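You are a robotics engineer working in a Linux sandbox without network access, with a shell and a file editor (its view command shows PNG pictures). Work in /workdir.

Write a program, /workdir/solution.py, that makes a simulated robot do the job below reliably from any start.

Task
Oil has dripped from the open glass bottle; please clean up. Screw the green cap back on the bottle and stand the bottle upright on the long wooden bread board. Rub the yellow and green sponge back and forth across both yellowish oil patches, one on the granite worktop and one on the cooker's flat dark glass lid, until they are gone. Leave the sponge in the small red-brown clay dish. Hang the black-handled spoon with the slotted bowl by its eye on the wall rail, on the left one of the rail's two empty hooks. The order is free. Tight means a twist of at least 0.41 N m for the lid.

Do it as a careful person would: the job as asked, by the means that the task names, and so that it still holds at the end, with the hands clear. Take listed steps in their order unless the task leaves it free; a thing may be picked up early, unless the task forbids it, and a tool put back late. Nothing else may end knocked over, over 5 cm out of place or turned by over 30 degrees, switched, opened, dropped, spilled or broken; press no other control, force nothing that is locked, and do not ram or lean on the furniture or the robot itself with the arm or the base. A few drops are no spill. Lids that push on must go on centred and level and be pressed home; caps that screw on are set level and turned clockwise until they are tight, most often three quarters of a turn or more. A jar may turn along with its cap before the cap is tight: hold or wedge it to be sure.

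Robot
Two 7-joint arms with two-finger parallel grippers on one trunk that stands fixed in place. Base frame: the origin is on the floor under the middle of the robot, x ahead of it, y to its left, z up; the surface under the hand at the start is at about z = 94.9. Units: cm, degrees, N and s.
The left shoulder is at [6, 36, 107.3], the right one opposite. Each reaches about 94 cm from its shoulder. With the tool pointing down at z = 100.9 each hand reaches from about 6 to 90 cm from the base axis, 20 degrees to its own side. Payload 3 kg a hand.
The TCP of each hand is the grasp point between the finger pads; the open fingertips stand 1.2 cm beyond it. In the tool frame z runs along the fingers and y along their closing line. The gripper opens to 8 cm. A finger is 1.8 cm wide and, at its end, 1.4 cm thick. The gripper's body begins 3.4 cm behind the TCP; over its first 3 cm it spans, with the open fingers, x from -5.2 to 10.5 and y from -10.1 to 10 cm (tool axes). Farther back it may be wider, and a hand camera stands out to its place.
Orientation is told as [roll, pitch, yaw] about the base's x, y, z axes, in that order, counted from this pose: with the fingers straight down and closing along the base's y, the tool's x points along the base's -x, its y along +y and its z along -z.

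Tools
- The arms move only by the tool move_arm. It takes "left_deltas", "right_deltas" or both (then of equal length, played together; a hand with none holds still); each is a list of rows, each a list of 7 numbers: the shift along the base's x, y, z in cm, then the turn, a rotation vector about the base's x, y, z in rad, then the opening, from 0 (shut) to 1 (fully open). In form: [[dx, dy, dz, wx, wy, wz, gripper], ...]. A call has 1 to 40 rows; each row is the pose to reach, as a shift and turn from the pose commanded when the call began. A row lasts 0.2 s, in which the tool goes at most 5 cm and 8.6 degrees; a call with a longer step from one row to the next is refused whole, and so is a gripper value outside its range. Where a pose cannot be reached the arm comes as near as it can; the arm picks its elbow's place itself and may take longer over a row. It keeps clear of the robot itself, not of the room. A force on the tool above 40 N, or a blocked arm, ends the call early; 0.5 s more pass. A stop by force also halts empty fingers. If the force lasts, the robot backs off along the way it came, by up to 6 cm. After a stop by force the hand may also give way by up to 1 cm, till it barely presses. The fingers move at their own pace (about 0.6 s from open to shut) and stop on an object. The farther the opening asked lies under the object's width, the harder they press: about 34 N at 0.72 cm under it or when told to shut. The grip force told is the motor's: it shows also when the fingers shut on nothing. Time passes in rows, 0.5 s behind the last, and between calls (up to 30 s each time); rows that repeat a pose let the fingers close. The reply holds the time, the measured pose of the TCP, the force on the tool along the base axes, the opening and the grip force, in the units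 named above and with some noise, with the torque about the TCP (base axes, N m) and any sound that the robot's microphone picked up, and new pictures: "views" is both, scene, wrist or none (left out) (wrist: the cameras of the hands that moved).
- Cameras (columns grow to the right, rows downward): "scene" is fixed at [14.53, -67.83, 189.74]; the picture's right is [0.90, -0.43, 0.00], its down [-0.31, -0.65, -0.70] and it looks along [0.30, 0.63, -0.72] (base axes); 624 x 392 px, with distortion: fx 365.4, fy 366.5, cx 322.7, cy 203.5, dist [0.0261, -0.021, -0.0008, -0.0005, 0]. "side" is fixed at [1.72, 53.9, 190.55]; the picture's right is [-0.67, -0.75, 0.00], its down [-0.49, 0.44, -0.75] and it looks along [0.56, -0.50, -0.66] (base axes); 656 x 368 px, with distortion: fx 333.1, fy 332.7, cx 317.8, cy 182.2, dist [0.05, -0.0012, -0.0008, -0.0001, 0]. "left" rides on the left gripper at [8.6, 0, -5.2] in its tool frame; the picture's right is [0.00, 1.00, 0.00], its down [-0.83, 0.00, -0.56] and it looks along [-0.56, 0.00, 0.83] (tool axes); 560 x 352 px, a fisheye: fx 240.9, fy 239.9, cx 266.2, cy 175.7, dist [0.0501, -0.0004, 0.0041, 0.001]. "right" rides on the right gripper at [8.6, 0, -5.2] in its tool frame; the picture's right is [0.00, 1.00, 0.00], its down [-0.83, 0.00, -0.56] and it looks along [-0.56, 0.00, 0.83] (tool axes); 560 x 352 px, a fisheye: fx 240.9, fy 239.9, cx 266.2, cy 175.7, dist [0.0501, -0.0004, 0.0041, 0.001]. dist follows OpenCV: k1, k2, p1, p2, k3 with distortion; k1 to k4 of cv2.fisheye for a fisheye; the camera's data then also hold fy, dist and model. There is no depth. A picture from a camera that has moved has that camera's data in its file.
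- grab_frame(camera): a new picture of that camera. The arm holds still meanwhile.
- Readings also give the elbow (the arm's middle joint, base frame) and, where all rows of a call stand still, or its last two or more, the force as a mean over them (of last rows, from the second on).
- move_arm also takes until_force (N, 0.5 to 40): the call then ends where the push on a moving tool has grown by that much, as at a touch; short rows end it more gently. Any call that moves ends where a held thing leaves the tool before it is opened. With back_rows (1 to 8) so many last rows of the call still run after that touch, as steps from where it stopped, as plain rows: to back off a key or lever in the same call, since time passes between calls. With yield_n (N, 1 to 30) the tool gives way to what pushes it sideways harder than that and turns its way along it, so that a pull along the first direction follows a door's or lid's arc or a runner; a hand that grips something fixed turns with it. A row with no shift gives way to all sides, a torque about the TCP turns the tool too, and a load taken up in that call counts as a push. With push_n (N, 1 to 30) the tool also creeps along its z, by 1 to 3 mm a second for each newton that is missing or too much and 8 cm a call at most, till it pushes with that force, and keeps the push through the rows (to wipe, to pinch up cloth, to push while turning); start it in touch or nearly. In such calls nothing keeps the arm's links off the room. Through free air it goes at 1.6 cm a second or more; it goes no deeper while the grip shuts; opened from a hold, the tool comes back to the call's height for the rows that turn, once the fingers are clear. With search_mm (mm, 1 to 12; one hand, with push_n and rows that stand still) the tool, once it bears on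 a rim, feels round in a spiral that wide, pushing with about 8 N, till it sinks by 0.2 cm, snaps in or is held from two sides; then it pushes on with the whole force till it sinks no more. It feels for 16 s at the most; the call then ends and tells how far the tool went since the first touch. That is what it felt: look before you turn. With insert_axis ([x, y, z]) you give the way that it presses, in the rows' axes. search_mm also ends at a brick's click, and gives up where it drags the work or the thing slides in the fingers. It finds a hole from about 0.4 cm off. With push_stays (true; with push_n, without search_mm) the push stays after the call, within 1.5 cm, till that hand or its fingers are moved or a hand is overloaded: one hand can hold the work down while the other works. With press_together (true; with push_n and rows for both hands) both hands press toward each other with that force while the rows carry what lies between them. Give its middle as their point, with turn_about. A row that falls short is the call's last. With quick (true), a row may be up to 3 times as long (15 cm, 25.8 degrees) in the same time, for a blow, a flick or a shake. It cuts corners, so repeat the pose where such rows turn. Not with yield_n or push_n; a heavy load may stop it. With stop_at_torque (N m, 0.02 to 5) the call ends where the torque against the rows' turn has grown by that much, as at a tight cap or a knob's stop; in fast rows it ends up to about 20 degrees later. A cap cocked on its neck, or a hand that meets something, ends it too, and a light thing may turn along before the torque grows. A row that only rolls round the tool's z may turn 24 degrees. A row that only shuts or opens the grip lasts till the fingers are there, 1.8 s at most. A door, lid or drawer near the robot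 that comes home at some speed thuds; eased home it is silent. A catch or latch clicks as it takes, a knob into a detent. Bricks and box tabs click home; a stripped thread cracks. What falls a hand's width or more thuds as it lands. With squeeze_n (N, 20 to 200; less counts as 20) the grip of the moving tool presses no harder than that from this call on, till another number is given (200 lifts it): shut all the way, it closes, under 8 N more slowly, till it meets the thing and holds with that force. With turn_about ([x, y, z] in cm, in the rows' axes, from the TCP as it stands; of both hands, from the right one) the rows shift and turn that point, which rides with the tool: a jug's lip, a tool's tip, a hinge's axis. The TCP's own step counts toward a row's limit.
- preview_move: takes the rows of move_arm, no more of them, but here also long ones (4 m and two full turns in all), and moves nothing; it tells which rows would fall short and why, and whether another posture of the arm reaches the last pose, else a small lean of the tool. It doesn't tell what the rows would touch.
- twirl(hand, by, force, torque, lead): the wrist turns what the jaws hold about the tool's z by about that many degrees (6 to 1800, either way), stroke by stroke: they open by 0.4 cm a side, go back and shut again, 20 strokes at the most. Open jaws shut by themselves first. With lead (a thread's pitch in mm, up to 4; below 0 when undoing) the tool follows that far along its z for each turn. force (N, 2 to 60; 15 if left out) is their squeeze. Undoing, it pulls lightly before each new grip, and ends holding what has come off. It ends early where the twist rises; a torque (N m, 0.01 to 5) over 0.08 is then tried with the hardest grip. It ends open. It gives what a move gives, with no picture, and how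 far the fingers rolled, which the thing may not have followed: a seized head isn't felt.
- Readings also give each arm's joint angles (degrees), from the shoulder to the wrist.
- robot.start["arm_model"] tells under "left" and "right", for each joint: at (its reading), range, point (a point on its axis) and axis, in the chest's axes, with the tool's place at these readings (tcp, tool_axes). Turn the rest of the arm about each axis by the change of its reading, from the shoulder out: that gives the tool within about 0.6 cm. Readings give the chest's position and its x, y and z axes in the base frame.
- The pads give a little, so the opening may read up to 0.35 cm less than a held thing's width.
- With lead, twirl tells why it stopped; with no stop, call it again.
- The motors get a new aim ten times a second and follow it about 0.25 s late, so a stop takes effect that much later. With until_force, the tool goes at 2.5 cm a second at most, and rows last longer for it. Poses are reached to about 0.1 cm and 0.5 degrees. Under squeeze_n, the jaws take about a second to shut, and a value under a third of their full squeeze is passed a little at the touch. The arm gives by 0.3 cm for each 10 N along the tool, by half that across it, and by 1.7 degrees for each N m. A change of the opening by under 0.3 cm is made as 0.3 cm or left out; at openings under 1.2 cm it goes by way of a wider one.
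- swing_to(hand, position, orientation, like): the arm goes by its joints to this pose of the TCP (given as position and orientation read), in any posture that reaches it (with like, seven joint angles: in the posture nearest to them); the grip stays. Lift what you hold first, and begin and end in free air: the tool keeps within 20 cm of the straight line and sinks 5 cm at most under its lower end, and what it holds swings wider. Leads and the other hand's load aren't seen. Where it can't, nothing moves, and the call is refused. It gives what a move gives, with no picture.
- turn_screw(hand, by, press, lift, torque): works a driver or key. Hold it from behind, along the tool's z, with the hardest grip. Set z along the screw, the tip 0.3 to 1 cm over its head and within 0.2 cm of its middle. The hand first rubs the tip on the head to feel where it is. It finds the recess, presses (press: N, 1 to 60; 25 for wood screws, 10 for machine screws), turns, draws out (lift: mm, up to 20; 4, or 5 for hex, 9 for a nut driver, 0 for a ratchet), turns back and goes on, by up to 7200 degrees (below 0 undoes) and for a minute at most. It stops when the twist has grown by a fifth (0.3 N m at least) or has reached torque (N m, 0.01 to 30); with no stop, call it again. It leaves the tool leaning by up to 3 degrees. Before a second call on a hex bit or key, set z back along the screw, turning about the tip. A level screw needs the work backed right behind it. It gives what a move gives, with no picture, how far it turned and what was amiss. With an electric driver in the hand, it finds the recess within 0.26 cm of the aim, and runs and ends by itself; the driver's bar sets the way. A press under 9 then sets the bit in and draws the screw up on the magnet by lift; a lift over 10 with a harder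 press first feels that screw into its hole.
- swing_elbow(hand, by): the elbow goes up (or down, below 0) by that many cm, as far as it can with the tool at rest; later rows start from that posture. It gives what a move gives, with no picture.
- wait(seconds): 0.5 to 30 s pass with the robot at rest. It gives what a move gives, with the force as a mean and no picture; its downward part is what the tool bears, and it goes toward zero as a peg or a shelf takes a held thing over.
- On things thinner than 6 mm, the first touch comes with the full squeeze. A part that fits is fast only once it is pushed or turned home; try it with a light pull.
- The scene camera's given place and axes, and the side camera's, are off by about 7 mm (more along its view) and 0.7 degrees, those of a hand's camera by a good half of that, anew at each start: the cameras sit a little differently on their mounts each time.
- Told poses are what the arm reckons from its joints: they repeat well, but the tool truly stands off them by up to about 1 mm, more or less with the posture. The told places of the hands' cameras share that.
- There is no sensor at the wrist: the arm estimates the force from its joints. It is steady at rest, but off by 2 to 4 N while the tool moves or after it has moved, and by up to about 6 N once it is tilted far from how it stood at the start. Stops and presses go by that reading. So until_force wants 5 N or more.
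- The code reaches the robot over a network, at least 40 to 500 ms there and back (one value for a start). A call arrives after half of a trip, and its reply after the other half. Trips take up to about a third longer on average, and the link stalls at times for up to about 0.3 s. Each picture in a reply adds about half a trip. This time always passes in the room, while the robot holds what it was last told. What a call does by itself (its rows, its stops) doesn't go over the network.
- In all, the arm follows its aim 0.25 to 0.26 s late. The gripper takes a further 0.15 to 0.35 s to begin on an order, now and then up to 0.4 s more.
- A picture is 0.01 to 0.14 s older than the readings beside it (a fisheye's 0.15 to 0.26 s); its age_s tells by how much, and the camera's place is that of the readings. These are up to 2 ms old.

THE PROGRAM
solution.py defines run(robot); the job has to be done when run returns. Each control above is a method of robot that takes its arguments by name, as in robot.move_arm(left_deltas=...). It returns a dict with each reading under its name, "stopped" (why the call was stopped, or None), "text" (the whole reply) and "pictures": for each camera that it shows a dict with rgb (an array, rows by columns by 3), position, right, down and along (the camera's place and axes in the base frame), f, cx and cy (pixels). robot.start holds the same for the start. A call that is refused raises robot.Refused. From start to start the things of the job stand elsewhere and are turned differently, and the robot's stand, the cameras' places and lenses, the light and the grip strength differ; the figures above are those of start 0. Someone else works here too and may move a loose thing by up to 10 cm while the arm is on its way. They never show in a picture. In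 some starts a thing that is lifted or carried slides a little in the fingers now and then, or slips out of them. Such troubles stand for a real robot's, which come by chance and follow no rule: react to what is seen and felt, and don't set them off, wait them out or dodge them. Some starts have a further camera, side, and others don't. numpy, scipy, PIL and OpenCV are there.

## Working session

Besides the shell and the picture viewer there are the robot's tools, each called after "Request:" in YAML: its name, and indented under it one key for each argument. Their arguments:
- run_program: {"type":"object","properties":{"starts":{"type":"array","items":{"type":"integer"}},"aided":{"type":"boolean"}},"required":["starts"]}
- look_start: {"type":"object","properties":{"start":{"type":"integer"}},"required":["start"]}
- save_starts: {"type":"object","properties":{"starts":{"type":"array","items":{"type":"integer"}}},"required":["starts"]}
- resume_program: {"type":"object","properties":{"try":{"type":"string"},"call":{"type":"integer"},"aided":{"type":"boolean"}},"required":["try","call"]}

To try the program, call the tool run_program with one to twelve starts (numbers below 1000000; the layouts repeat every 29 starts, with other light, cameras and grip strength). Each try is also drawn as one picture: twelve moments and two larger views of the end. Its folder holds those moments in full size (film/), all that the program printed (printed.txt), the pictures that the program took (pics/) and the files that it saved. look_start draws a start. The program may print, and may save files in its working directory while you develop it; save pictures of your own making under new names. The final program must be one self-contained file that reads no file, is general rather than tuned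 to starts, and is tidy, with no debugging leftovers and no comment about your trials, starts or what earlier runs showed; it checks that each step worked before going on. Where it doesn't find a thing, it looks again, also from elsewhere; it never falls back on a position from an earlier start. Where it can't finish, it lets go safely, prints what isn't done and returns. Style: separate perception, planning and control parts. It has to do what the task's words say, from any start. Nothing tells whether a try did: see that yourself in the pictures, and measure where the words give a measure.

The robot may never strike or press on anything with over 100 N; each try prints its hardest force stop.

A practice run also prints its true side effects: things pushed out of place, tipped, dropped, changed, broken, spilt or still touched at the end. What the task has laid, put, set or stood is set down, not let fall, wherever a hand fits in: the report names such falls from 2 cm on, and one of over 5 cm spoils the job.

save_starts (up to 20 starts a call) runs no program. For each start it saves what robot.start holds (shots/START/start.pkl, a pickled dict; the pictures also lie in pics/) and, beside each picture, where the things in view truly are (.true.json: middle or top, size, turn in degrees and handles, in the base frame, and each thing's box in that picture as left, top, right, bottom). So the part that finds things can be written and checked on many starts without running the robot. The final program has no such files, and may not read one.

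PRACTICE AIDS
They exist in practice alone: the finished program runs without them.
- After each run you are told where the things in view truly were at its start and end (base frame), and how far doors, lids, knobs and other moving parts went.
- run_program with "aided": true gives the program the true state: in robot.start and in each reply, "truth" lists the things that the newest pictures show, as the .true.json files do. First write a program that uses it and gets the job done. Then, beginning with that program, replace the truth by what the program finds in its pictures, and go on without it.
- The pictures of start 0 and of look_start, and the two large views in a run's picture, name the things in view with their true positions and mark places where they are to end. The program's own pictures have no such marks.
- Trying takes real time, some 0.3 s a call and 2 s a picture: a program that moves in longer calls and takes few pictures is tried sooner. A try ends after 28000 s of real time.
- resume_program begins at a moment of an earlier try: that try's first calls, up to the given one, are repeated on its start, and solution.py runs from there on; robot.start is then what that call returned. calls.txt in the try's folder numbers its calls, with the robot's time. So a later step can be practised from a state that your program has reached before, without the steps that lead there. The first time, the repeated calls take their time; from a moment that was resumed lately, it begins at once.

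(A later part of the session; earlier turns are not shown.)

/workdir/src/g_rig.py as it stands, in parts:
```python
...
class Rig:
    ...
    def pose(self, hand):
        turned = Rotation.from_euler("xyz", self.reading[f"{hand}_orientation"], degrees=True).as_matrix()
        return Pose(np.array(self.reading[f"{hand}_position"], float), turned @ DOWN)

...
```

```bash
cd /workdir && cat > lg.sh <<'EOF'
# lg.sh run from to [width]
awk -v a=$2 -v b=$3 '/^[0-9]/{n=$1} n>=a&&n<=b' runs/$1*/log.txt | sed -E 's/, /,/g; s/ M \[[^]]*\]//; s/ q \[[^]]*\]//; s/stopped in row ([0-9]+) \([a-z]+ hand\): the force on the tool changed.*/TOUCH\1/; s/; the commanded pose.*//; s/  +/ /g; s/(cap_bottle|wipe_patches|stow_sponge|hang_spoon|look_round|stand_bottle_on_board)\///g' | cut -c1-${4:-200}
EOF
bash lg.sh 007_start0 9 100 | grep -v views_from
```

```text
 = calibrate_mounts {'left': ([ 0.09, 0.16, 0.11, 0.15, 0.01,-0.17]),'right': ([ 0.1 ,-0.02, 0.51, 0.33, 0.05, 0.38])} 3.0s
 = calibrate_balance [0.9 1. 1.44] 0.0s
 = calibrate_balance [0.98 1. 1.37] 0.0s
 = find_bottle (([35.73,10.46,94.9 ]),0.0) 0.8s
 = find_cap (([ 52.04,-15.02, 95.7 ]),-483.1) 0.4s
 = find_sponge (([ 41.28,-22.24, 96.5 ]),-62.3) 0.4s
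 = find_dish (([56.43,34.45,98.5 ]),45.8) 0.4s
 = find_board (([65.62,-9.88,96.2 ]),-90.0) 0.4s
 = find_spoon (([ 26.59,-13.25, 95.7 ]),-90.6) 0.6s
 = find_patch (([40.03,-9.78,94.9 ]),([ 9.25,10.25, 0. ])) 0.9824008941650391 0.3s
 = find_patch (([ 49.86,-46.97, 94.9 ]),([6.75,8.75,0. ])) 1.0486195087432861 0.4s
10 t28.5 survey/move_both L [39.96,19.97,127.03] [-0.2,0.0,0.1] F [0.5,2.0,1.3] w 7.99 0.1 
10 t28.5 survey/move_both R [40.0,-20.03,127.06] [-0.3,0.1,0.3] F [0.1,0.7,1.3] w 7.99 0.1 
 = find_hook [ 85.01 -13. 142.61] (([-24.5 ,-18.5 ,-13. , -5.55, 2.45, 8.75, 15.4 , 21.4 ]),([1.03,1.1 ,1.11,1.18,1.26,1.23,1.31,1.39],dtype=float32),([3.54,0.37,0.05,1.23,3.24,2.11,3.05,4.12],dtype=f
15 t39.1 survey_rail/move_both L [39.96,19.97,127.06] [0.1,-0.1,-0.2] F [-1.7,1.2,1.3] w 7.99 0.1 
15 t39.1 survey_rail/move_both R [39.97,-19.99,127.01] [0.2,0.1,0.2] F [-1.0,1.5,1.3] w 7.99 0.0 
 = plan_capping_place (([ 65.62,-23.49, 96.5 ]),0.0) 0.0s
16 t41.5 fetch/take/park/go/move L [33.98,42.99,126.99] [-0.1,0.2,0.1] F [-0.2,0.8,0.9] w 7.99 0.0 
 T cup [ 71.5 59.8 117.2] tilt 75 yaw -58.0
 T cup [ 69.2 56.9 105.1] tilt 67 yaw 7.0
 T cup [ 75.9 53.4 117.5] tilt 67 yaw -164.0
17 t44.5 fetch/take/go/move R [35.68,10.52,125.03] [-0.4,0.2,44.9] F [-0.4,0.7,1.5] w 7.99 0.1 
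 T cup [ 69.2 53.6 119.6] tilt 75 yaw 71.0
 T cup [ 71.5 59.8 117.2] tilt 75 yaw -58.0
 T cup [ 69.2 56.9 105.1] tilt 67 yaw 7.0
 T cup [ 75.9 53.4 117.5] tilt 67 yaw -164.0
18 t45.4 fetch/take/look_again/look R [35.69,10.51,125.04] [-0.4,0.2,44.9] F [-0.3,0.7,1.5] w 7.99 0.1 
 T cup [ 69.2 53.6 119.6] tilt 75 yaw 71.0
 T dial [ 62.1 71.2 111.9] tilt None yaw None
 T cup [ 71.5 59.8 117.2] tilt 75 yaw -58.0
 T cup [ 69.2 56.9 105.1] tilt 67 yaw 7.0
 T cup [ 75.9 53.4 117.5] tilt 67 yaw -164.0
 = find_bottle (([35.82,10.59,94.9 ]),0.0) 0.1s
19 t47.5 fetch/take/move R [35.87,10.54,120.94] [0.2,-0.1,44.9] F [0.3,0.4,1.1] w 7.99 0.1 
 T cup [ 69.2 53.6 119.6] tilt 75 yaw 71.0
 T cup [ 71.5 59.8 117.2] tilt 75 yaw -58.0
 T cup [ 69.2 56.9 105.1] tilt 67 yaw 7.0
 T cup [ 75.9 53.4 117.5] tilt 67 yaw -164.0
 T button [ 60.2 72.6 105.4] tilt None yaw None
20 t49.5 fetch/take/feel R [35.83,10.62,118.05] [0.2,-0.1,45.4] F [0.2,0.6,1.3] w 7.99 0.0 
 T cup [ 69.2 53.6 119.6] tilt 75 yaw 71.0
 T cup [ 71.5 59.8 117.2] tilt 75 yaw -58.0
 T cup [ 69.2 56.9 105.1] tilt 67 yaw 7.0
 T cup [ 75.9 53.4 117.5] tilt 67 yaw -164.0
21 t51.2 fetch/take/grip R [35.83,10.6,118.05] [0.2,-0.1,45.4] F [0.7,0.2,1.4] w 2.66 34.2 
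 T cup [ 69.2 53.6 119.6] tilt 75 yaw 71.0
 T cup [ 71.5 59.8 117.2] tilt 75 yaw -58.0
 T cup [ 69.2 56.9 105.1] tilt 67 yaw 7.0
 T cup [ 75.9 53.4 117.5] tilt 67 yaw -164.0
 = plan_capping_place (([ 65.62,-23.49, 96.5 ]),0.0) 0.0s
22 t56.4 carry_onto/carry/move R [65.65,-23.47,120.97] [-0.3,0.1,-0.1] F [-0.8,1.1,-3.5] w 2.66 34.0 
 T bottle [ 65.5 -23.6 110.2] tilt 1 yaw -71.0
 T cup [ 69.2 53.6 119.6] tilt 75 yaw 71.0
 T cup [ 71.5 59.8 117.2] tilt 75 yaw -58.0
 T cup [ 69.2 56.9 105.1] tilt 67 yaw 7.0
23 t57.4 carry_onto/look R [65.63,-23.44,120.99] [-0.3,0.1,-0.1] F [-0.7,0.9,-3.4] w 2.66 34.1 
 T cup [ 69.2 53.6 119.6] tilt 75 yaw 71.0
 T cup [ 71.5 59.8 117.2] tilt 75 yaw -58.0
 T cup [ 69.2 56.9 105.1] tilt 67 yaw 7.0
 T cup [ 75.9 53.4 117.5] tilt 67 yaw -164.0
 = find_past_load (([66.02,-9.89,96.2 ]),-90.3) 0.0s
24 t58.5 put_down/move R [65.61,-23.57,121.01] [0.2,-0.2,-0.1] F [-0.9,1.5,-3.6] w 2.66 33.9 
 T cup [ 69.2 53.6 119.6] tilt 75 yaw 71.0
 T cup [ 71.5 59.8 117.2] tilt 75 yaw -58.0
 T cup [ 69.2 56.9 105.1] tilt 67 yaw 7.0
 T cup [ 75.9 53.4 117.5] tilt 67 yaw -164.0
25 t61.3 put_down/feel R [65.67,-23.52,119.66] [0.2,-0.1,-0.1] F [0.4,1.1,-1.1] w 2.66 34.4 TOUCH10
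 T bottle [ 65.5 -23.6 108.9] tilt 0 yaw -71.0
 T cup [ 69.2 53.6 119.6] tilt 75 yaw 71.0
 T cup [ 71.5 59.8 117.2] tilt 75 yaw -58.0
 T cup [ 69.2 56.9 105.1] tilt 67 yaw 7.0
 T cup [ 75.9 53.4 117.5] tilt 67 yaw -164.0
26 t62.7 put_down/grip R [65.58,-23.47,119.68] [0.2,-0.1,-0.1] F [0.4,1.4,2.0] w 3.67 0.0 
 T cup [ 69.2 53.6 119.6] tilt 75 yaw 71.0
 T cup [ 71.5 59.8 117.2] tilt 75 yaw -58.0
 T cup [ 69.2 56.9 105.1] tilt 67 yaw 7.0
 T cup [ 75.9 53.4 117.5] tilt 67 yaw -164.0
27 t64.2 put_down/grip R [65.6,-23.46,119.7] [-0.3,0.0,-0.1] F [-0.1,1.6,1.8] w 7.99 0.0 
 T cup [ 69.2 53.6 119.6] tilt 75 yaw 71.0
 T cup [ 71.5 59.8 117.2] tilt 75 yaw -58.0
 T cup [ 69.2 56.9 105.1] tilt 67 yaw 7.0
 T cup [ 75.9 53.4 117.5] tilt 67 yaw -164.0
28 t66.4 put_down/move R [65.65,-23.53,126.53] [0.4,0.3,-0.1] F [-0.7,-0.2,0.7] w 7.99 0.2 
 T cup [ 69.2 53.6 119.6] tilt 75 yaw 71.0
 T cup [ 71.5 59.8 117.2] tilt 75 yaw -58.0
 T cup [ 69.2 56.9 105.1] tilt 67 yaw 7.0
 T cup [ 75.9 53.4 117.5] tilt 67 yaw -164.0
29 t67.3 look_again/look R [65.65,-23.53,126.54] [0.4,0.3,-0.1] F [-0.8,-0.3,0.7] w 7.99 0.0 
 T cup [ 69.2 53.6 119.6] tilt 75 yaw 71.0
 T cup [ 71.5 59.8 117.2] tilt 75 yaw -58.0
 T cup [ 69.2 56.9 105.1] tilt 67 yaw 7.0
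 T cup [ 75.9 53.4 117.5] tilt 67 yaw -164.0
 = find_bottle (([ 65.73,-23.45, 96.5 ]),0.0) 0.1s
30 t71.2 fetch/take/go/move R [52.03,-14.95,103.56] [-0.2,-0.2,15.4] F [-0.9,0.7,2.1] w 5.18 0.2 
 T cup [ 69.2 53.6 119.6] tilt 75 yaw 71.0
 T drawer [52. -3. 64.5] tilt None yaw None
 T cup [ 71.5 59.8 117.2] tilt 75 yaw -58.0
 T cup [ 69.2 56.9 105.1] tilt 67 yaw 7.0
 T cup [ 75.9 53.4 117.5] tilt 67 yaw -164.0
31 t72.1 fetch/take/look_again/look R [52.05,-14.97,103.56] [-0.2,-0.3,15.4] F [-0.9,0.7,1.9] w 5.18 0.0 
 T cup [ 69.2 53.6 119.6] tilt 75 yaw 71.0
 T cup [ 71.5 59.8 117.2] tilt 75 yaw -58.0
 T cup [ 69.2 56.9 105.1] tilt 67 yaw 7.0
 T cup [ 75.9 53.4 117.5] tilt 67 yaw -164.0
 = find_cap (([ 52.05,-14.89, 95.7 ]),1.3) 0.1s
32 t74.1 fetch/take/move R [52.02,-14.93,99.49] [0.2,0.2,14.9] F [-0.3,1.0,1.8] w 5.18 0.0 
 T cup [ 69.2 53.6 119.6] tilt 75 yaw 71.0
 T cup [ 71.5 59.8 117.2] tilt 75 yaw -58.0
 T cup [ 69.2 56.9 105.1] tilt 67 yaw 7.0
 T cup [ 75.9 53.4 117.5] tilt 67 yaw -164.0
33 t76.0 fetch/take/feel R [52.06,-14.85,96.49] [-0.2,-0.1,14.9] F [1.0,0.8,1.6] w 5.18 0.1 
 T cup [ 69.2 53.6 119.6] tilt 75 yaw 71.0
 T cup [ 71.5 59.8 117.2] tilt 75 yaw -58.0
 T cup [ 69.2 56.9 105.1] tilt 67 yaw 7.0
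 T cup [ 75.9 53.4 117.5] tilt 67 yaw -164.0
34 t77.6 fetch/take/grip R [52.07,-14.86,96.49] [-0.2,-0.1,14.9] F [1.1,0.7,1.6] w 3.17 33.8 
 T cup [ 69.2 53.6 119.6] tilt 75 yaw 71.0
 T cup [ 71.5 59.8 117.2] tilt 75 yaw -58.0
 T cup [ 69.2 56.9 105.1] tilt 67 yaw 7.0
 T cup [ 75.9 53.4 117.5] tilt 67 yaw -164.0
35 t78.6 look R [52.07,-14.85,96.49] [-0.2,-0.1,14.9] F [1.0,0.7,1.5] w 3.17 33.8 
 T cup [ 69.2 53.6 119.6] tilt 75 yaw 71.0
 T cup [ 71.5 59.8 117.2] tilt 75 yaw -58.0
 T cup [ 69.2 56.9 105.1] tilt 67 yaw 7.0
 T cup [ 75.9 53.4 117.5] tilt 67 yaw -164.0
 = cap_in_hand [-0.07 0.11 1.59] 0.0s
36 t82.9 go/move R [65.76,-23.45,125.39] [-0.1,-0.1,-0.2] F [-0.3,-0.2,1.1] w 3.17 33.8 
 T lid [ 65.7 -23.5 124.6] tilt 0 yaw -105.0
 T cup [ 69.2 53.6 119.6] tilt 75 yaw 71.0
 T cup [ 71.5 59.8 117.2] tilt 75 yaw -58.0
 T cup [ 69.2 56.9 105.1] tilt 67 yaw 7.0
 T cup [ 75.9 53.4 117.5] tilt 67 yaw -164.0
37 t83.8 look_again/look R [65.77,-23.45,125.36] [-0.1,-0.1,-0.2] F [-0.1,-0.5,1.0] w 3.17 33.7 
 T cup [ 69.2 53.6 119.6] tilt 75 yaw 71.0
 T cup [ 71.5 59.8 117.2] tilt 75 yaw -58.0
 T cup [ 69.2 56.9 105.1] tilt 67 yaw 7.0
 T cup [ 75.9 53.4 117.5] tilt 67 yaw -164.0
 = find_bottle (([ 65.72,-23.47, 96.5 ]),0.0) 0.1s
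38 t86.3 bottle_held/go/move L [45.04,23.96,126.98] [0.1,0.0,-0.1] F [0.2,1.3,0.4] w 7.99 0.1 
 T cup [ 69.2 53.6 119.6] tilt 75 yaw 71.0
 T cup [ 75.9 53.4 117.5] tilt 67 yaw -164.0
39 t91.9 bottle_held/move L [63.49,-13.29,105.06] [-164.6,90.0,-62.4] F [-2.0,1.4,-1.0] w 7.99 0.1 
40 t92.8 bottle_held/look_again/look R [65.77,-23.47,125.36] [-0.1,-0.1,-0.2] F [0.3,1.4,1.6] w 3.17 34.4 
 = find_bottle (([ 65.72,-23.47, 96.5 ]),0.0) 0.1s
41 t94.8 bottle_held/move L [64.57,-18.24,104.93] [119.6,90.0,-140.5] F [-2.7,2.5,-0.3] w 7.99 0.0 
42 t97.7 bottle_held/feel L [65.66,-22.99,105.07] [-103.7,90.0,0.9] F [-2.2,1.8,-0.7] w 7.99 0.1 
43 t99.8 bottle_held/grip L [65.65,-23.07,105.06] [-115.1,89.9,-10.7] F [-3.5,1.7,-0.7] w 6.52 34.0 
 T bottle [ 65.8 -23.5 108.9] tilt 0 yaw -71.0
44 t100.8 set_cap_on/look R [65.77,-23.46,125.36] [-0.1,-0.1,-0.2] F [0.7,1.5,1.7] w 3.17 33.7 
 = find_bottle (([ 66.05,-23.34, 96.5 ]),0.0) 0.1s
 = cap_in_hand [-0.05 0.08 1.59] 0.0s
45 t102.6 set_cap_on/move R [66.01,-23.44,123.42] [-0.1,0.0,0.3] F [-0.7,0.3,1.4] w 3.17 33.8 
 T lid [ 66. -23.5 122.6] tilt 0 yaw -104.0
46 t106.3 set_cap_on/feel R [65.92,-23.42,121.96] [-0.1,-0.1,-0.1] F [0.6,-0.4,1.1] w 3.17 33.4 TOUCH15
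 T lid [ 65.9 -23.5 121.2] tilt 0 yaw -105.0
47 t150.4 tighten_cap R [65.83,-23.52,121.67] [0.2,-0.5,83.4] F [0.5,-0.7,2.1] w 4.9 0.0 the twist at the wrist rose to the torque asked for 264.0
 T lid [ 65.8 -23.5 120.9] tilt 0 yaw -8.0
48 t152.2 move R [65.79,-23.48,125.33] [0.1,-0.5,83.4] F [0.3,-0.6,1.4] w 5.18 0.0 
49 t155.9 park/go/move R [38.02,-57.02,126.97] [0.2,-0.1,0.0] F [-0.1,1.1,1.1] w 5.18 0.0 
 T lid [ 49.1 -77.5 94. ] tilt None yaw None
 = plan_hanger right 0.0s
 = plan_final_place (([61.12, 1.79,96.5 ]),0.0) 0.1s
50 t160.2 shift_bottle/move L [60.97,2.17,106.01] [81.1,90.0,-163.7] F [-2.5,0.9,-6.3] w 6.52 33.4 
 T bottle [ 61.2 1.8 109.9] tilt 0 yaw -58.0
 T lid [ 61.3 1.7 121.9] tilt 0 yaw 3.0
51 t163.3 shift_bottle/feel L [60.97,2.12,105.01] [176.4,90.0,-68.5] F [-0.4,0.4,-2.9] w 6.52 33.5 TOUCH11
 T bottle [ 61.2 1.7 108.9] tilt 0 yaw -58.0
 T lid [ 61.3 1.7 120.9] tilt 0 yaw 3.0
52 t164.9 bottle_held/grip L [60.97,2.12,105.01] [-172.6,90.0,-57.4] F [-1.0,1.3,0.4] w 7.99 0.1 
53 t167.1 bottle_held/move L [57.62,9.35,105.0] [-179.3,90.0,-64.0] F [-1.9,1.5,-0.8] w 7.99 0.2 
54 t172.9 bottle_held/move L [44.97,24.0,127.02] [0.2,0.0,-0.2] F [-1.2,0.9,-0.7] w 7.99 0.1 
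 T cup [ 69.2 53.6 119.6] tilt 75 yaw 71.0
 T cup [ 75.9 53.4 117.5] tilt 67 yaw -164.0
55 t175.1 park/go/move L [33.98,43.04,126.92] [-0.2,-0.2,0.2] F [0.5,0.5,1.2] w 7.99 0.0 
 T cup [ 69.2 53.6 119.6] tilt 75 yaw 71.0
 T cup [ 71.5 59.8 117.2] tilt 75 yaw -58.0
 T cup [ 69.2 56.9 105.1] tilt 67 yaw 7.0
 T cup [ 75.9 53.4 117.5] tilt 67 yaw -164.0
56 t179.2 go/move R [57.13,1.85,128.32] [0.1,0.0,-0.1] F [0.4,-0.4,2.2] w 5.18 0.0 
 T cup [ 69.2 53.6 119.6] tilt 75 yaw 71.0
 T cup [ 71.5 59.8 117.2] tilt 75 yaw -58.0
 T cup [ 69.2 56.9 105.1] tilt 67 yaw 7.0
57 t180.2 look_again/look R [57.15,1.82,128.28] [0.1,0.0,0.0] F [0.0,-0.2,2.5] w 5.18 0.0 
 T cup [ 69.2 53.6 119.6] tilt 75 yaw 71.0
 T cup [ 71.5 59.8 117.2] tilt 75 yaw -58.0
 T cup [ 69.2 56.9 105.1] tilt 67 yaw 7.0
 = find_capped_bottle (([61.22, 1.83,96.5 ]),1.1) 0.1s
58 t184.6 fetch/take/go/move R [41.26,-22.28,107.24] [-0.1,0.0,-62.3] F [-0.6,0.1,1.4] w 7.78 0.0 
 T cup [ 69.2 53.6 119.6] tilt 75 yaw 71.0
 T cup [ 71.5 59.8 117.2] tilt 75 yaw -58.0
 T cup [ 69.2 56.9 105.1] tilt 67 yaw 7.0
 T cup [ 75.9 53.4 117.5] tilt 67 yaw -164.0
59 t185.5 fetch/take/look_again/look R [41.26,-22.3,107.2] [0.0,0.0,-62.3] F [-0.7,0.4,1.5] w 7.78 0.2 
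 T cup [ 69.2 53.6 119.6] tilt 75 yaw 71.0
 T cup [ 71.5 59.8 117.2] tilt 75 yaw -58.0
 T cup [ 69.2 56.9 105.1] tilt 67 yaw 7.0
 T cup [ 75.9 53.4 117.5] tilt 67 yaw -164.0
 = find_sponge (([ 41.3 ,-22.22, 96.5 ]),-62.2) 0.1s
60 t187.7 fetch/take/move R [41.35,-22.17,100.2] [-0.1,0.0,-62.3] F [-0.4,0.8,1.8] w 7.78 0.1 
 T cup [ 69.2 53.6 119.6] tilt 75 yaw 71.0
 T cup [ 71.5 59.8 117.2] tilt 75 yaw -58.0
 T cup [ 69.2 56.9 105.1] tilt 67 yaw 7.0
 T cup [ 75.9 53.4 117.5] tilt 67 yaw -164.0
61 t190.0 fetch/take/feel R [41.22,-22.29,97.21] [-0.1,0.1,-61.8] F [-0.9,0.5,2.5] w 7.78 0.0 
 T cup [ 69.2 53.6 119.6] tilt 75 yaw 71.0
 T cup [ 71.5 59.8 117.2] tilt 75 yaw -58.0
 T cup [ 69.2 56.9 105.1] tilt 67 yaw 7.0
 T cup [ 75.9 53.4 117.5] tilt 67 yaw -164.0
62 t193.4 fetch/take/grip R [41.24,-22.28,97.24] [-0.1,0.0,-61.8] F [-1.0,0.3,3.8] w 2.74 13.8 
 T cup [ 69.2 53.6 119.6] tilt 75 yaw 71.0
 T cup [ 71.5 59.8 117.2] tilt 75 yaw -58.0
 T cup [ 69.2 56.9 105.1] tilt 67 yaw 7.0
 T cup [ 75.9 53.4 117.5] tilt 67 yaw -164.0
63 t197.2 rub/carry/move R [49.92,-46.95,100.19] [-0.1,0.0,-0.3] F [-1.2,1.5,1.3] w 2.38 17.6 
 T sponge [ 49.9 -47. 99.2] tilt None yaw None
 T cup [ 69.2 53.6 119.6] tilt 75 yaw 71.0
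 T knob [ 26.8 -71.8 83.2] tilt None yaw None
 T cup [ 71.5 59.8 117.2] tilt 75 yaw -58.0
 T cup [ 69.2 56.9 105.1] tilt 67 yaw 7.0
 T cup [ 75.9 53.4 117.5] tilt 67 yaw -164.0
64 t198.6 rub/move R [49.83,-46.91,98.14] [0.3,0.0,0.0] F [0.2,1.7,1.7] w 2.38 17.5 
 T sponge [ 49.8 -46.9 97.2] tilt None yaw None
 T cup [ 69.2 53.6 119.6] tilt 75 yaw 71.0
 T cup [ 71.5 59.8 117.2] tilt 75 yaw -58.0
 T cup [ 69.2 56.9 105.1] tilt 67 yaw 7.0
 T cup [ 75.9 53.4 117.5] tilt 67 yaw -164.0
65 t200.5 rub/feel R [49.86,-47.04,96.94] [0.3,0.0,0.1] F [-1.2,0.7,3.8] w 2.41 17.7 TOUCH6
 T sponge [ 49.9 -47.1 96.3] tilt None yaw None
 T cup [ 69.2 53.6 119.6] tilt 75 yaw 71.0
 T cup [ 71.5 59.8 117.2] tilt 75 yaw -58.0
 T cup [ 69.2 56.9 105.1] tilt 67 yaw 7.0
 T cup [ 75.9 53.4 117.5] tilt 67 yaw -164.0
66 t209.3 rub/move R [49.6,-52.29,96.74] [0.1,0.1,0.3] F [1.4,3.6,6.2] w 2.41 18.2 
 T sponge [ 49.6 -52.3 96.2] tilt None yaw None
 T cup [ 69.2 53.6 119.6] tilt 75 yaw 71.0
 T cup [ 71.5 59.8 117.2] tilt 75 yaw -58.0
 T cup [ 69.2 56.9 105.1] tilt 67 yaw 7.0
 T cup [ 75.9 53.4 117.5] tilt 67 yaw -164.0
67 t217.2 rub/move R [51.8,-52.31,96.72] [0.0,0.0,0.3] F [-0.2,3.8,8.3] w 2.41 17.6 
 T sponge [ 51.8 -52.3 96.2] tilt None yaw None
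 T cup [ 69.2 53.6 119.6] tilt 75 yaw 71.0
 T cup [ 71.5 59.8 117.2] tilt 75 yaw -58.0
 T cup [ 69.2 56.9 105.1] tilt 67 yaw 7.0
 T cup [ 75.9 53.4 117.5] tilt 67 yaw -164.0
68 t222.3 rub/carry/move R [40.0,-9.88,99.96] [-0.1,0.1,-0.3] F [-0.6,0.7,0.9] w 2.38 17.4 
 T sponge [40.1 -9.9 99. ] tilt None yaw None
 T cup [ 69.2 53.6 119.6] tilt 75 yaw 71.0
 T cup [ 71.5 59.8 117.2] tilt 75 yaw -58.0
 T cup [ 69.2 56.9 105.1] tilt 67 yaw 7.0
 T cup [ 75.9 53.4 117.5] tilt 67 yaw -164.0
69 t223.7 rub/move R [40.05,-9.82,98.21] [0.4,-0.1,0.2] F [-0.2,0.3,1.8] w 2.38 17.5 
 T sponge [40.1 -9.8 97.2] tilt None yaw None
 T cup [ 69.2 53.6 119.6] tilt 75 yaw 71.0
 T cup [ 71.5 59.8 117.2] tilt 75 yaw -58.0
 T cup [ 69.2 56.9 105.1] tilt 67 yaw 7.0
 T cup [ 75.9 53.4 117.5] tilt 67 yaw -164.0
70 t225.5 rub/feel R [40.07,-9.79,97.23] [-0.2,0.0,0.2] F [1.0,1.7,3.4] w 2.41 18.0 TOUCH5
 T sponge [40.1 -9.8 96.6] tilt None yaw None
 T cup [ 69.2 53.6 119.6] tilt 75 yaw 71.0
 T cup [ 71.5 59.8 117.2] tilt 75 yaw -58.0
 T cup [ 69.2 56.9 105.1] tilt 67 yaw 7.0
 T cup [ 75.9 53.4 117.5] tilt 67 yaw -164.0
71 t234.3 rub/move R [39.83,-3.39,97.0] [-0.3,0.0,0.1] F [1.2,-2.7,6.6] w 2.41 17.3 
 T sponge [39.9 -3.5 96.5] tilt None yaw None
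 T cup [ 69.2 53.6 119.6] tilt 75 yaw 71.0
 T cup [ 71.5 59.8 117.2] tilt 75 yaw -58.0
 T cup [ 69.2 56.9 105.1] tilt 67 yaw 7.0
 T cup [ 75.9 53.4 117.5] tilt 67 yaw -164.0
72 t243.1 rub/move R [43.3,-5.86,96.99] [-0.3,0.0,0.1] F [0.0,-2.9,7.2] w 2.41 17.6 
 T sponge [43.4 -5.9 96.5] tilt None yaw None
 T cup [ 69.2 53.6 119.6] tilt 75 yaw 71.0
 T cup [ 71.5 59.8 117.2] tilt 75 yaw -58.0
 T cup [ 69.2 56.9 105.1] tilt 67 yaw 7.0
 T cup [ 75.9 53.4 117.5] tilt 67 yaw -164.0
73 t245.7 rub/move R [43.28,-15.38,97.0] [0.0,0.0,0.2] F [-0.2,3.8,6.7] w 2.41 17.8 
 T sponge [ 43.4 -15.3 96.5] tilt None yaw None
 T cup [ 69.2 53.6 119.6] tilt 75 yaw 71.0
 T cup [ 71.5 59.8 117.2] tilt 75 yaw -58.0
 T cup [ 69.2 56.9 105.1] tilt 67 yaw 7.0
 T cup [ 75.9 53.4 117.5] tilt 67 yaw -164.0
 = plan_rest (([ 42. ,-15. , 96.5]),0.0) 0.3s
74 t247.8 lay_aside/carry/move R [41.99,-15.13,100.0] [-0.1,0.0,-0.4] F [-0.1,-0.1,1.3] w 2.38 17.6 
 T sponge [ 42.1 -15.1 99. ] tilt None yaw None
 T cup [ 69.2 53.6 119.6] tilt 75 yaw 71.0
 T cup [ 71.5 59.8 117.2] tilt 75 yaw -58.0
 T cup [ 69.2 56.9 105.1] tilt 67 yaw 7.0
 T cup [ 75.9 53.4 117.5] tilt 67 yaw -164.0
75 t249.2 lay_aside/put_down/move R [42.02,-14.98,98.63] [-0.1,0.0,0.1] F [0.3,1.0,1.6] w 2.38 17.4 
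 T sponge [ 42.1 -15. 97.6] tilt None yaw None
 T cup [ 69.2 53.6 119.6] tilt 75 yaw 71.0
 T cup [ 71.5 59.8 117.2] tilt 75 yaw -58.0
 T cup [ 69.2 56.9 105.1] tilt 67 yaw 7.0
 T cup [ 75.9 53.4 117.5] tilt 67 yaw -164.0
76 t252.2 lay_aside/put_down/feel R [42.03,-14.99,97.1] [-0.1,0.0,0.1] F [-0.8,0.3,5.0] w 2.41 17.9 TOUCH11
 T sponge [ 42.1 -15. 96.5] tilt None yaw None
 T cup [ 69.2 53.6 119.6] tilt 75 yaw 71.0
 T cup [ 71.5 59.8 117.2] tilt 75 yaw -58.0
 T cup [ 69.2 56.9 105.1] tilt 67 yaw 7.0
 T cup [ 75.9 53.4 117.5] tilt 67 yaw -164.0
77 t254.3 lay_aside/put_down/grip R [41.94,-15.01,97.06] [-0.1,0.0,0.1] F [-0.2,0.0,1.7] w 6.52 0.1 
 T cup [ 69.2 53.6 119.6] tilt 75 yaw 71.0
 T cup [ 71.5 59.8 117.2] tilt 75 yaw -58.0
 T cup [ 69.2 56.9 105.1] tilt 67 yaw 7.0
 T cup [ 75.9 53.4 117.5] tilt 67 yaw -164.0
78 t256.7 lay_aside/put_down/move R [41.97,-15.03,107.21] [-0.1,0.0,0.1] F [0.7,0.7,1.5] w 6.52 0.1 
 T sponge [ 42.1 -17.1 96.5] tilt None yaw None
 T cup [ 69.2 53.6 119.6] tilt 75 yaw 71.0
 T cup [ 71.5 59.8 117.2] tilt 75 yaw -58.0
 T cup [ 69.2 56.9 105.1] tilt 67 yaw 7.0
 T cup [ 75.9 53.4 117.5] tilt 67 yaw -164.0
79 t258.7 is_clean/go/move R [39.04,-14.69,112.92] [-0.1,-0.1,0.1] F [0.6,0.8,1.8] w 6.52 0.0 
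 T cup [ 69.2 53.6 119.6] tilt 75 yaw 71.0
 T cup [ 71.5 59.8 117.2] tilt 75 yaw -58.0
 T cup [ 69.2 56.9 105.1] tilt 67 yaw 7.0
 T cup [ 75.9 53.4 117.5] tilt 67 yaw -164.0
80 t259.6 is_clean/look R [39.06,-14.71,112.91] [-0.1,0.0,0.1] F [0.7,0.8,1.8] w 6.52 0.1 
 T cup [ 69.2 53.6 119.6] tilt 75 yaw 71.0
 T cup [ 71.5 59.8 117.2] tilt 75 yaw -58.0
 T dial [ 26.8 -44. 83.2] tilt None yaw None
 T cup [ 69.2 56.9 105.1] tilt 67 yaw 7.0
 T cup [ 75.9 53.4 117.5] tilt 67 yaw -164.0
81 t261.7 is_clean/go/move R [39.04,-4.81,112.88] [0.3,-0.2,0.0] F [-0.4,0.1,1.6] w 6.52 0.0 
 T cup [ 69.2 53.6 119.6] tilt 75 yaw 71.0
 T cup [ 71.5 59.8 117.2] tilt 75 yaw -58.0
 T cup [ 69.2 56.9 105.1] tilt 67 yaw 7.0
 T cup [ 75.9 53.4 117.5] tilt 67 yaw -164.0
82 t262.7 is_clean/look R [39.03,-4.82,112.88] [0.3,-0.2,0.0] F [-0.4,0.0,1.7] w 6.52 0.1 
 T cup [ 69.2 53.6 119.6] tilt 75 yaw 71.0
 T cup [ 71.5 59.8 117.2] tilt 75 yaw -58.0
 T cup [ 69.2 56.9 105.1] tilt 67 yaw 7.0
 T cup [ 75.9 53.4 117.5] tilt 67 yaw -164.0
 = oil_left 0.11076683 0.1s
83 t266.6 is_clean/go/move R [48.86,-52.03,112.91] [0.1,0.2,-0.2] F [-0.3,1.0,1.8] w 6.52 0.1 
 T knob [ 26.8 -57.3 83.2] tilt None yaw None
 T cup [ 69.2 53.6 119.6] tilt 75 yaw 71.0
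 T cup [ 71.5 59.8 117.2] tilt 75 yaw -58.0
 T cup [ 69.2 56.9 105.1] tilt 67 yaw 7.0
 T cup [ 75.9 53.4 117.5] tilt 67 yaw -164.0
84 t267.5 is_clean/look R [48.89,-51.98,112.89] [0.0,0.2,-0.2] F [-0.2,0.9,1.3] w 6.52 0.0 
 T cup [ 69.2 53.6 119.6] tilt 75 yaw 71.0
 T cup [ 71.5 59.8 117.2] tilt 75 yaw -58.0
 T cup [ 69.2 56.9 105.1] tilt 67 yaw 7.0
 T cup [ 75.9 53.4 117.5] tilt 67 yaw -164.0
85 t269.6 is_clean/go/move R [48.86,-41.97,112.87] [-0.1,0.2,-0.2] F [-1.1,0.3,0.9] w 6.52 0.1 
 T cup [ 69.2 53.6 119.6] tilt 75 yaw 71.0
 T cup [ 71.5 59.8 117.2] tilt 75 yaw -58.0
 T cup [ 69.2 56.9 105.1] tilt 67 yaw 7.0
 T cup [ 75.9 53.4 117.5] tilt 67 yaw -164.0
86 t270.5 is_clean/look R [48.86,-41.97,112.88] [0.0,0.2,-0.2] F [-1.1,0.3,1.0] w 6.52 0.0 
 T cup [ 69.2 53.6 119.6] tilt 75 yaw 71.0
 T cup [ 71.5 59.8 117.2] tilt 75 yaw -58.0
 T cup [ 69.2 56.9 105.1] tilt 67 yaw 7.0
 T cup [ 75.9 53.4 117.5] tilt 67 yaw -164.0
 = oil_left 0.49353915 0.1s
!! Trouble: the oil on the cooker lid isn't gone.
87 t271.7 let_go/go/move L [34.01,43.06,127.0] [-0.1,-0.1,0.3] F [-1.4,1.4,1.3] w 7.99 0.0 
 T cup [ 69.2 53.6 119.6] tilt 75 yaw 71.0
 T cup [ 71.5 59.8 117.2] tilt 75 yaw -58.0
 T cup [ 69.2 56.9 105.1] tilt 67 yaw 7.0
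 T cup [ 75.9 53.4 117.5] tilt 67 yaw -164.0
88 t275.1 let_go/go/move R [37.94,-56.98,127.0] [0.1,0.1,0.0] F [0.7,1.0,1.7] w 6.52 0.1 
 T cup [ 69.2 53.6 119.6] tilt 75 yaw 71.0
 T cup [ 71.5 59.8 117.2] tilt 75 yaw -58.0
 T cup [ 69.2 56.9 105.1] tilt 67 yaw 7.0
 T cup [ 75.9 53.4 117.5] tilt 67 yaw -164.0
89 t278.1 move_both L [39.9,20.01,127.03] [-0.1,-0.2,-0.2] F [0.2,2.0,0.6] w 7.99 0.0 
89 t278.1 move_both R [40.05,-19.99,127.0] [-0.2,-0.1,0.1] F [-0.7,0.7,2.0] w 6.52 0.2 
 T cup [ 69.2 53.6 119.6] tilt 75 yaw 71.0
 = find_dish (([56.44,34.45,98.5 ]),-45.3) 0.4s
 = find_sponge (([ 42.08,-17.1 , 96.5 ]),-0.4) 0.4s
98 t298.4 survey/move_both L [40.03,20.01,127.01] [-0.3,0.1,-0.3] F [1.4,0.6,0.5] w 7.99 0.1 
98 t298.4 survey/move_both R [40.02,-19.96,126.97] [-0.2,0.1,-0.1] F [0.6,2.0,2.3] w 6.52 0.0 
99 t300.7 fetch/take/park/go/move L [33.95,43.02,126.96] [-0.1,0.0,0.2] F [-0.3,2.0,1.7] w 7.99 0.2 
 T cup [ 69.2 56.9 105.1] tilt 67 yaw 7.0
100 t303.6 fetch/take/go/move R [42.02,-17.05,107.14] [0.2,0.0,-0.5] F [-1.4,1.9,1.5] w 7.81 0.1 
 T cup [ 69.2 53.6 119.6] tilt 75 yaw 71.0
 T cup [ 69.2 56.9 105.1] tilt 67 yaw 7.0
```

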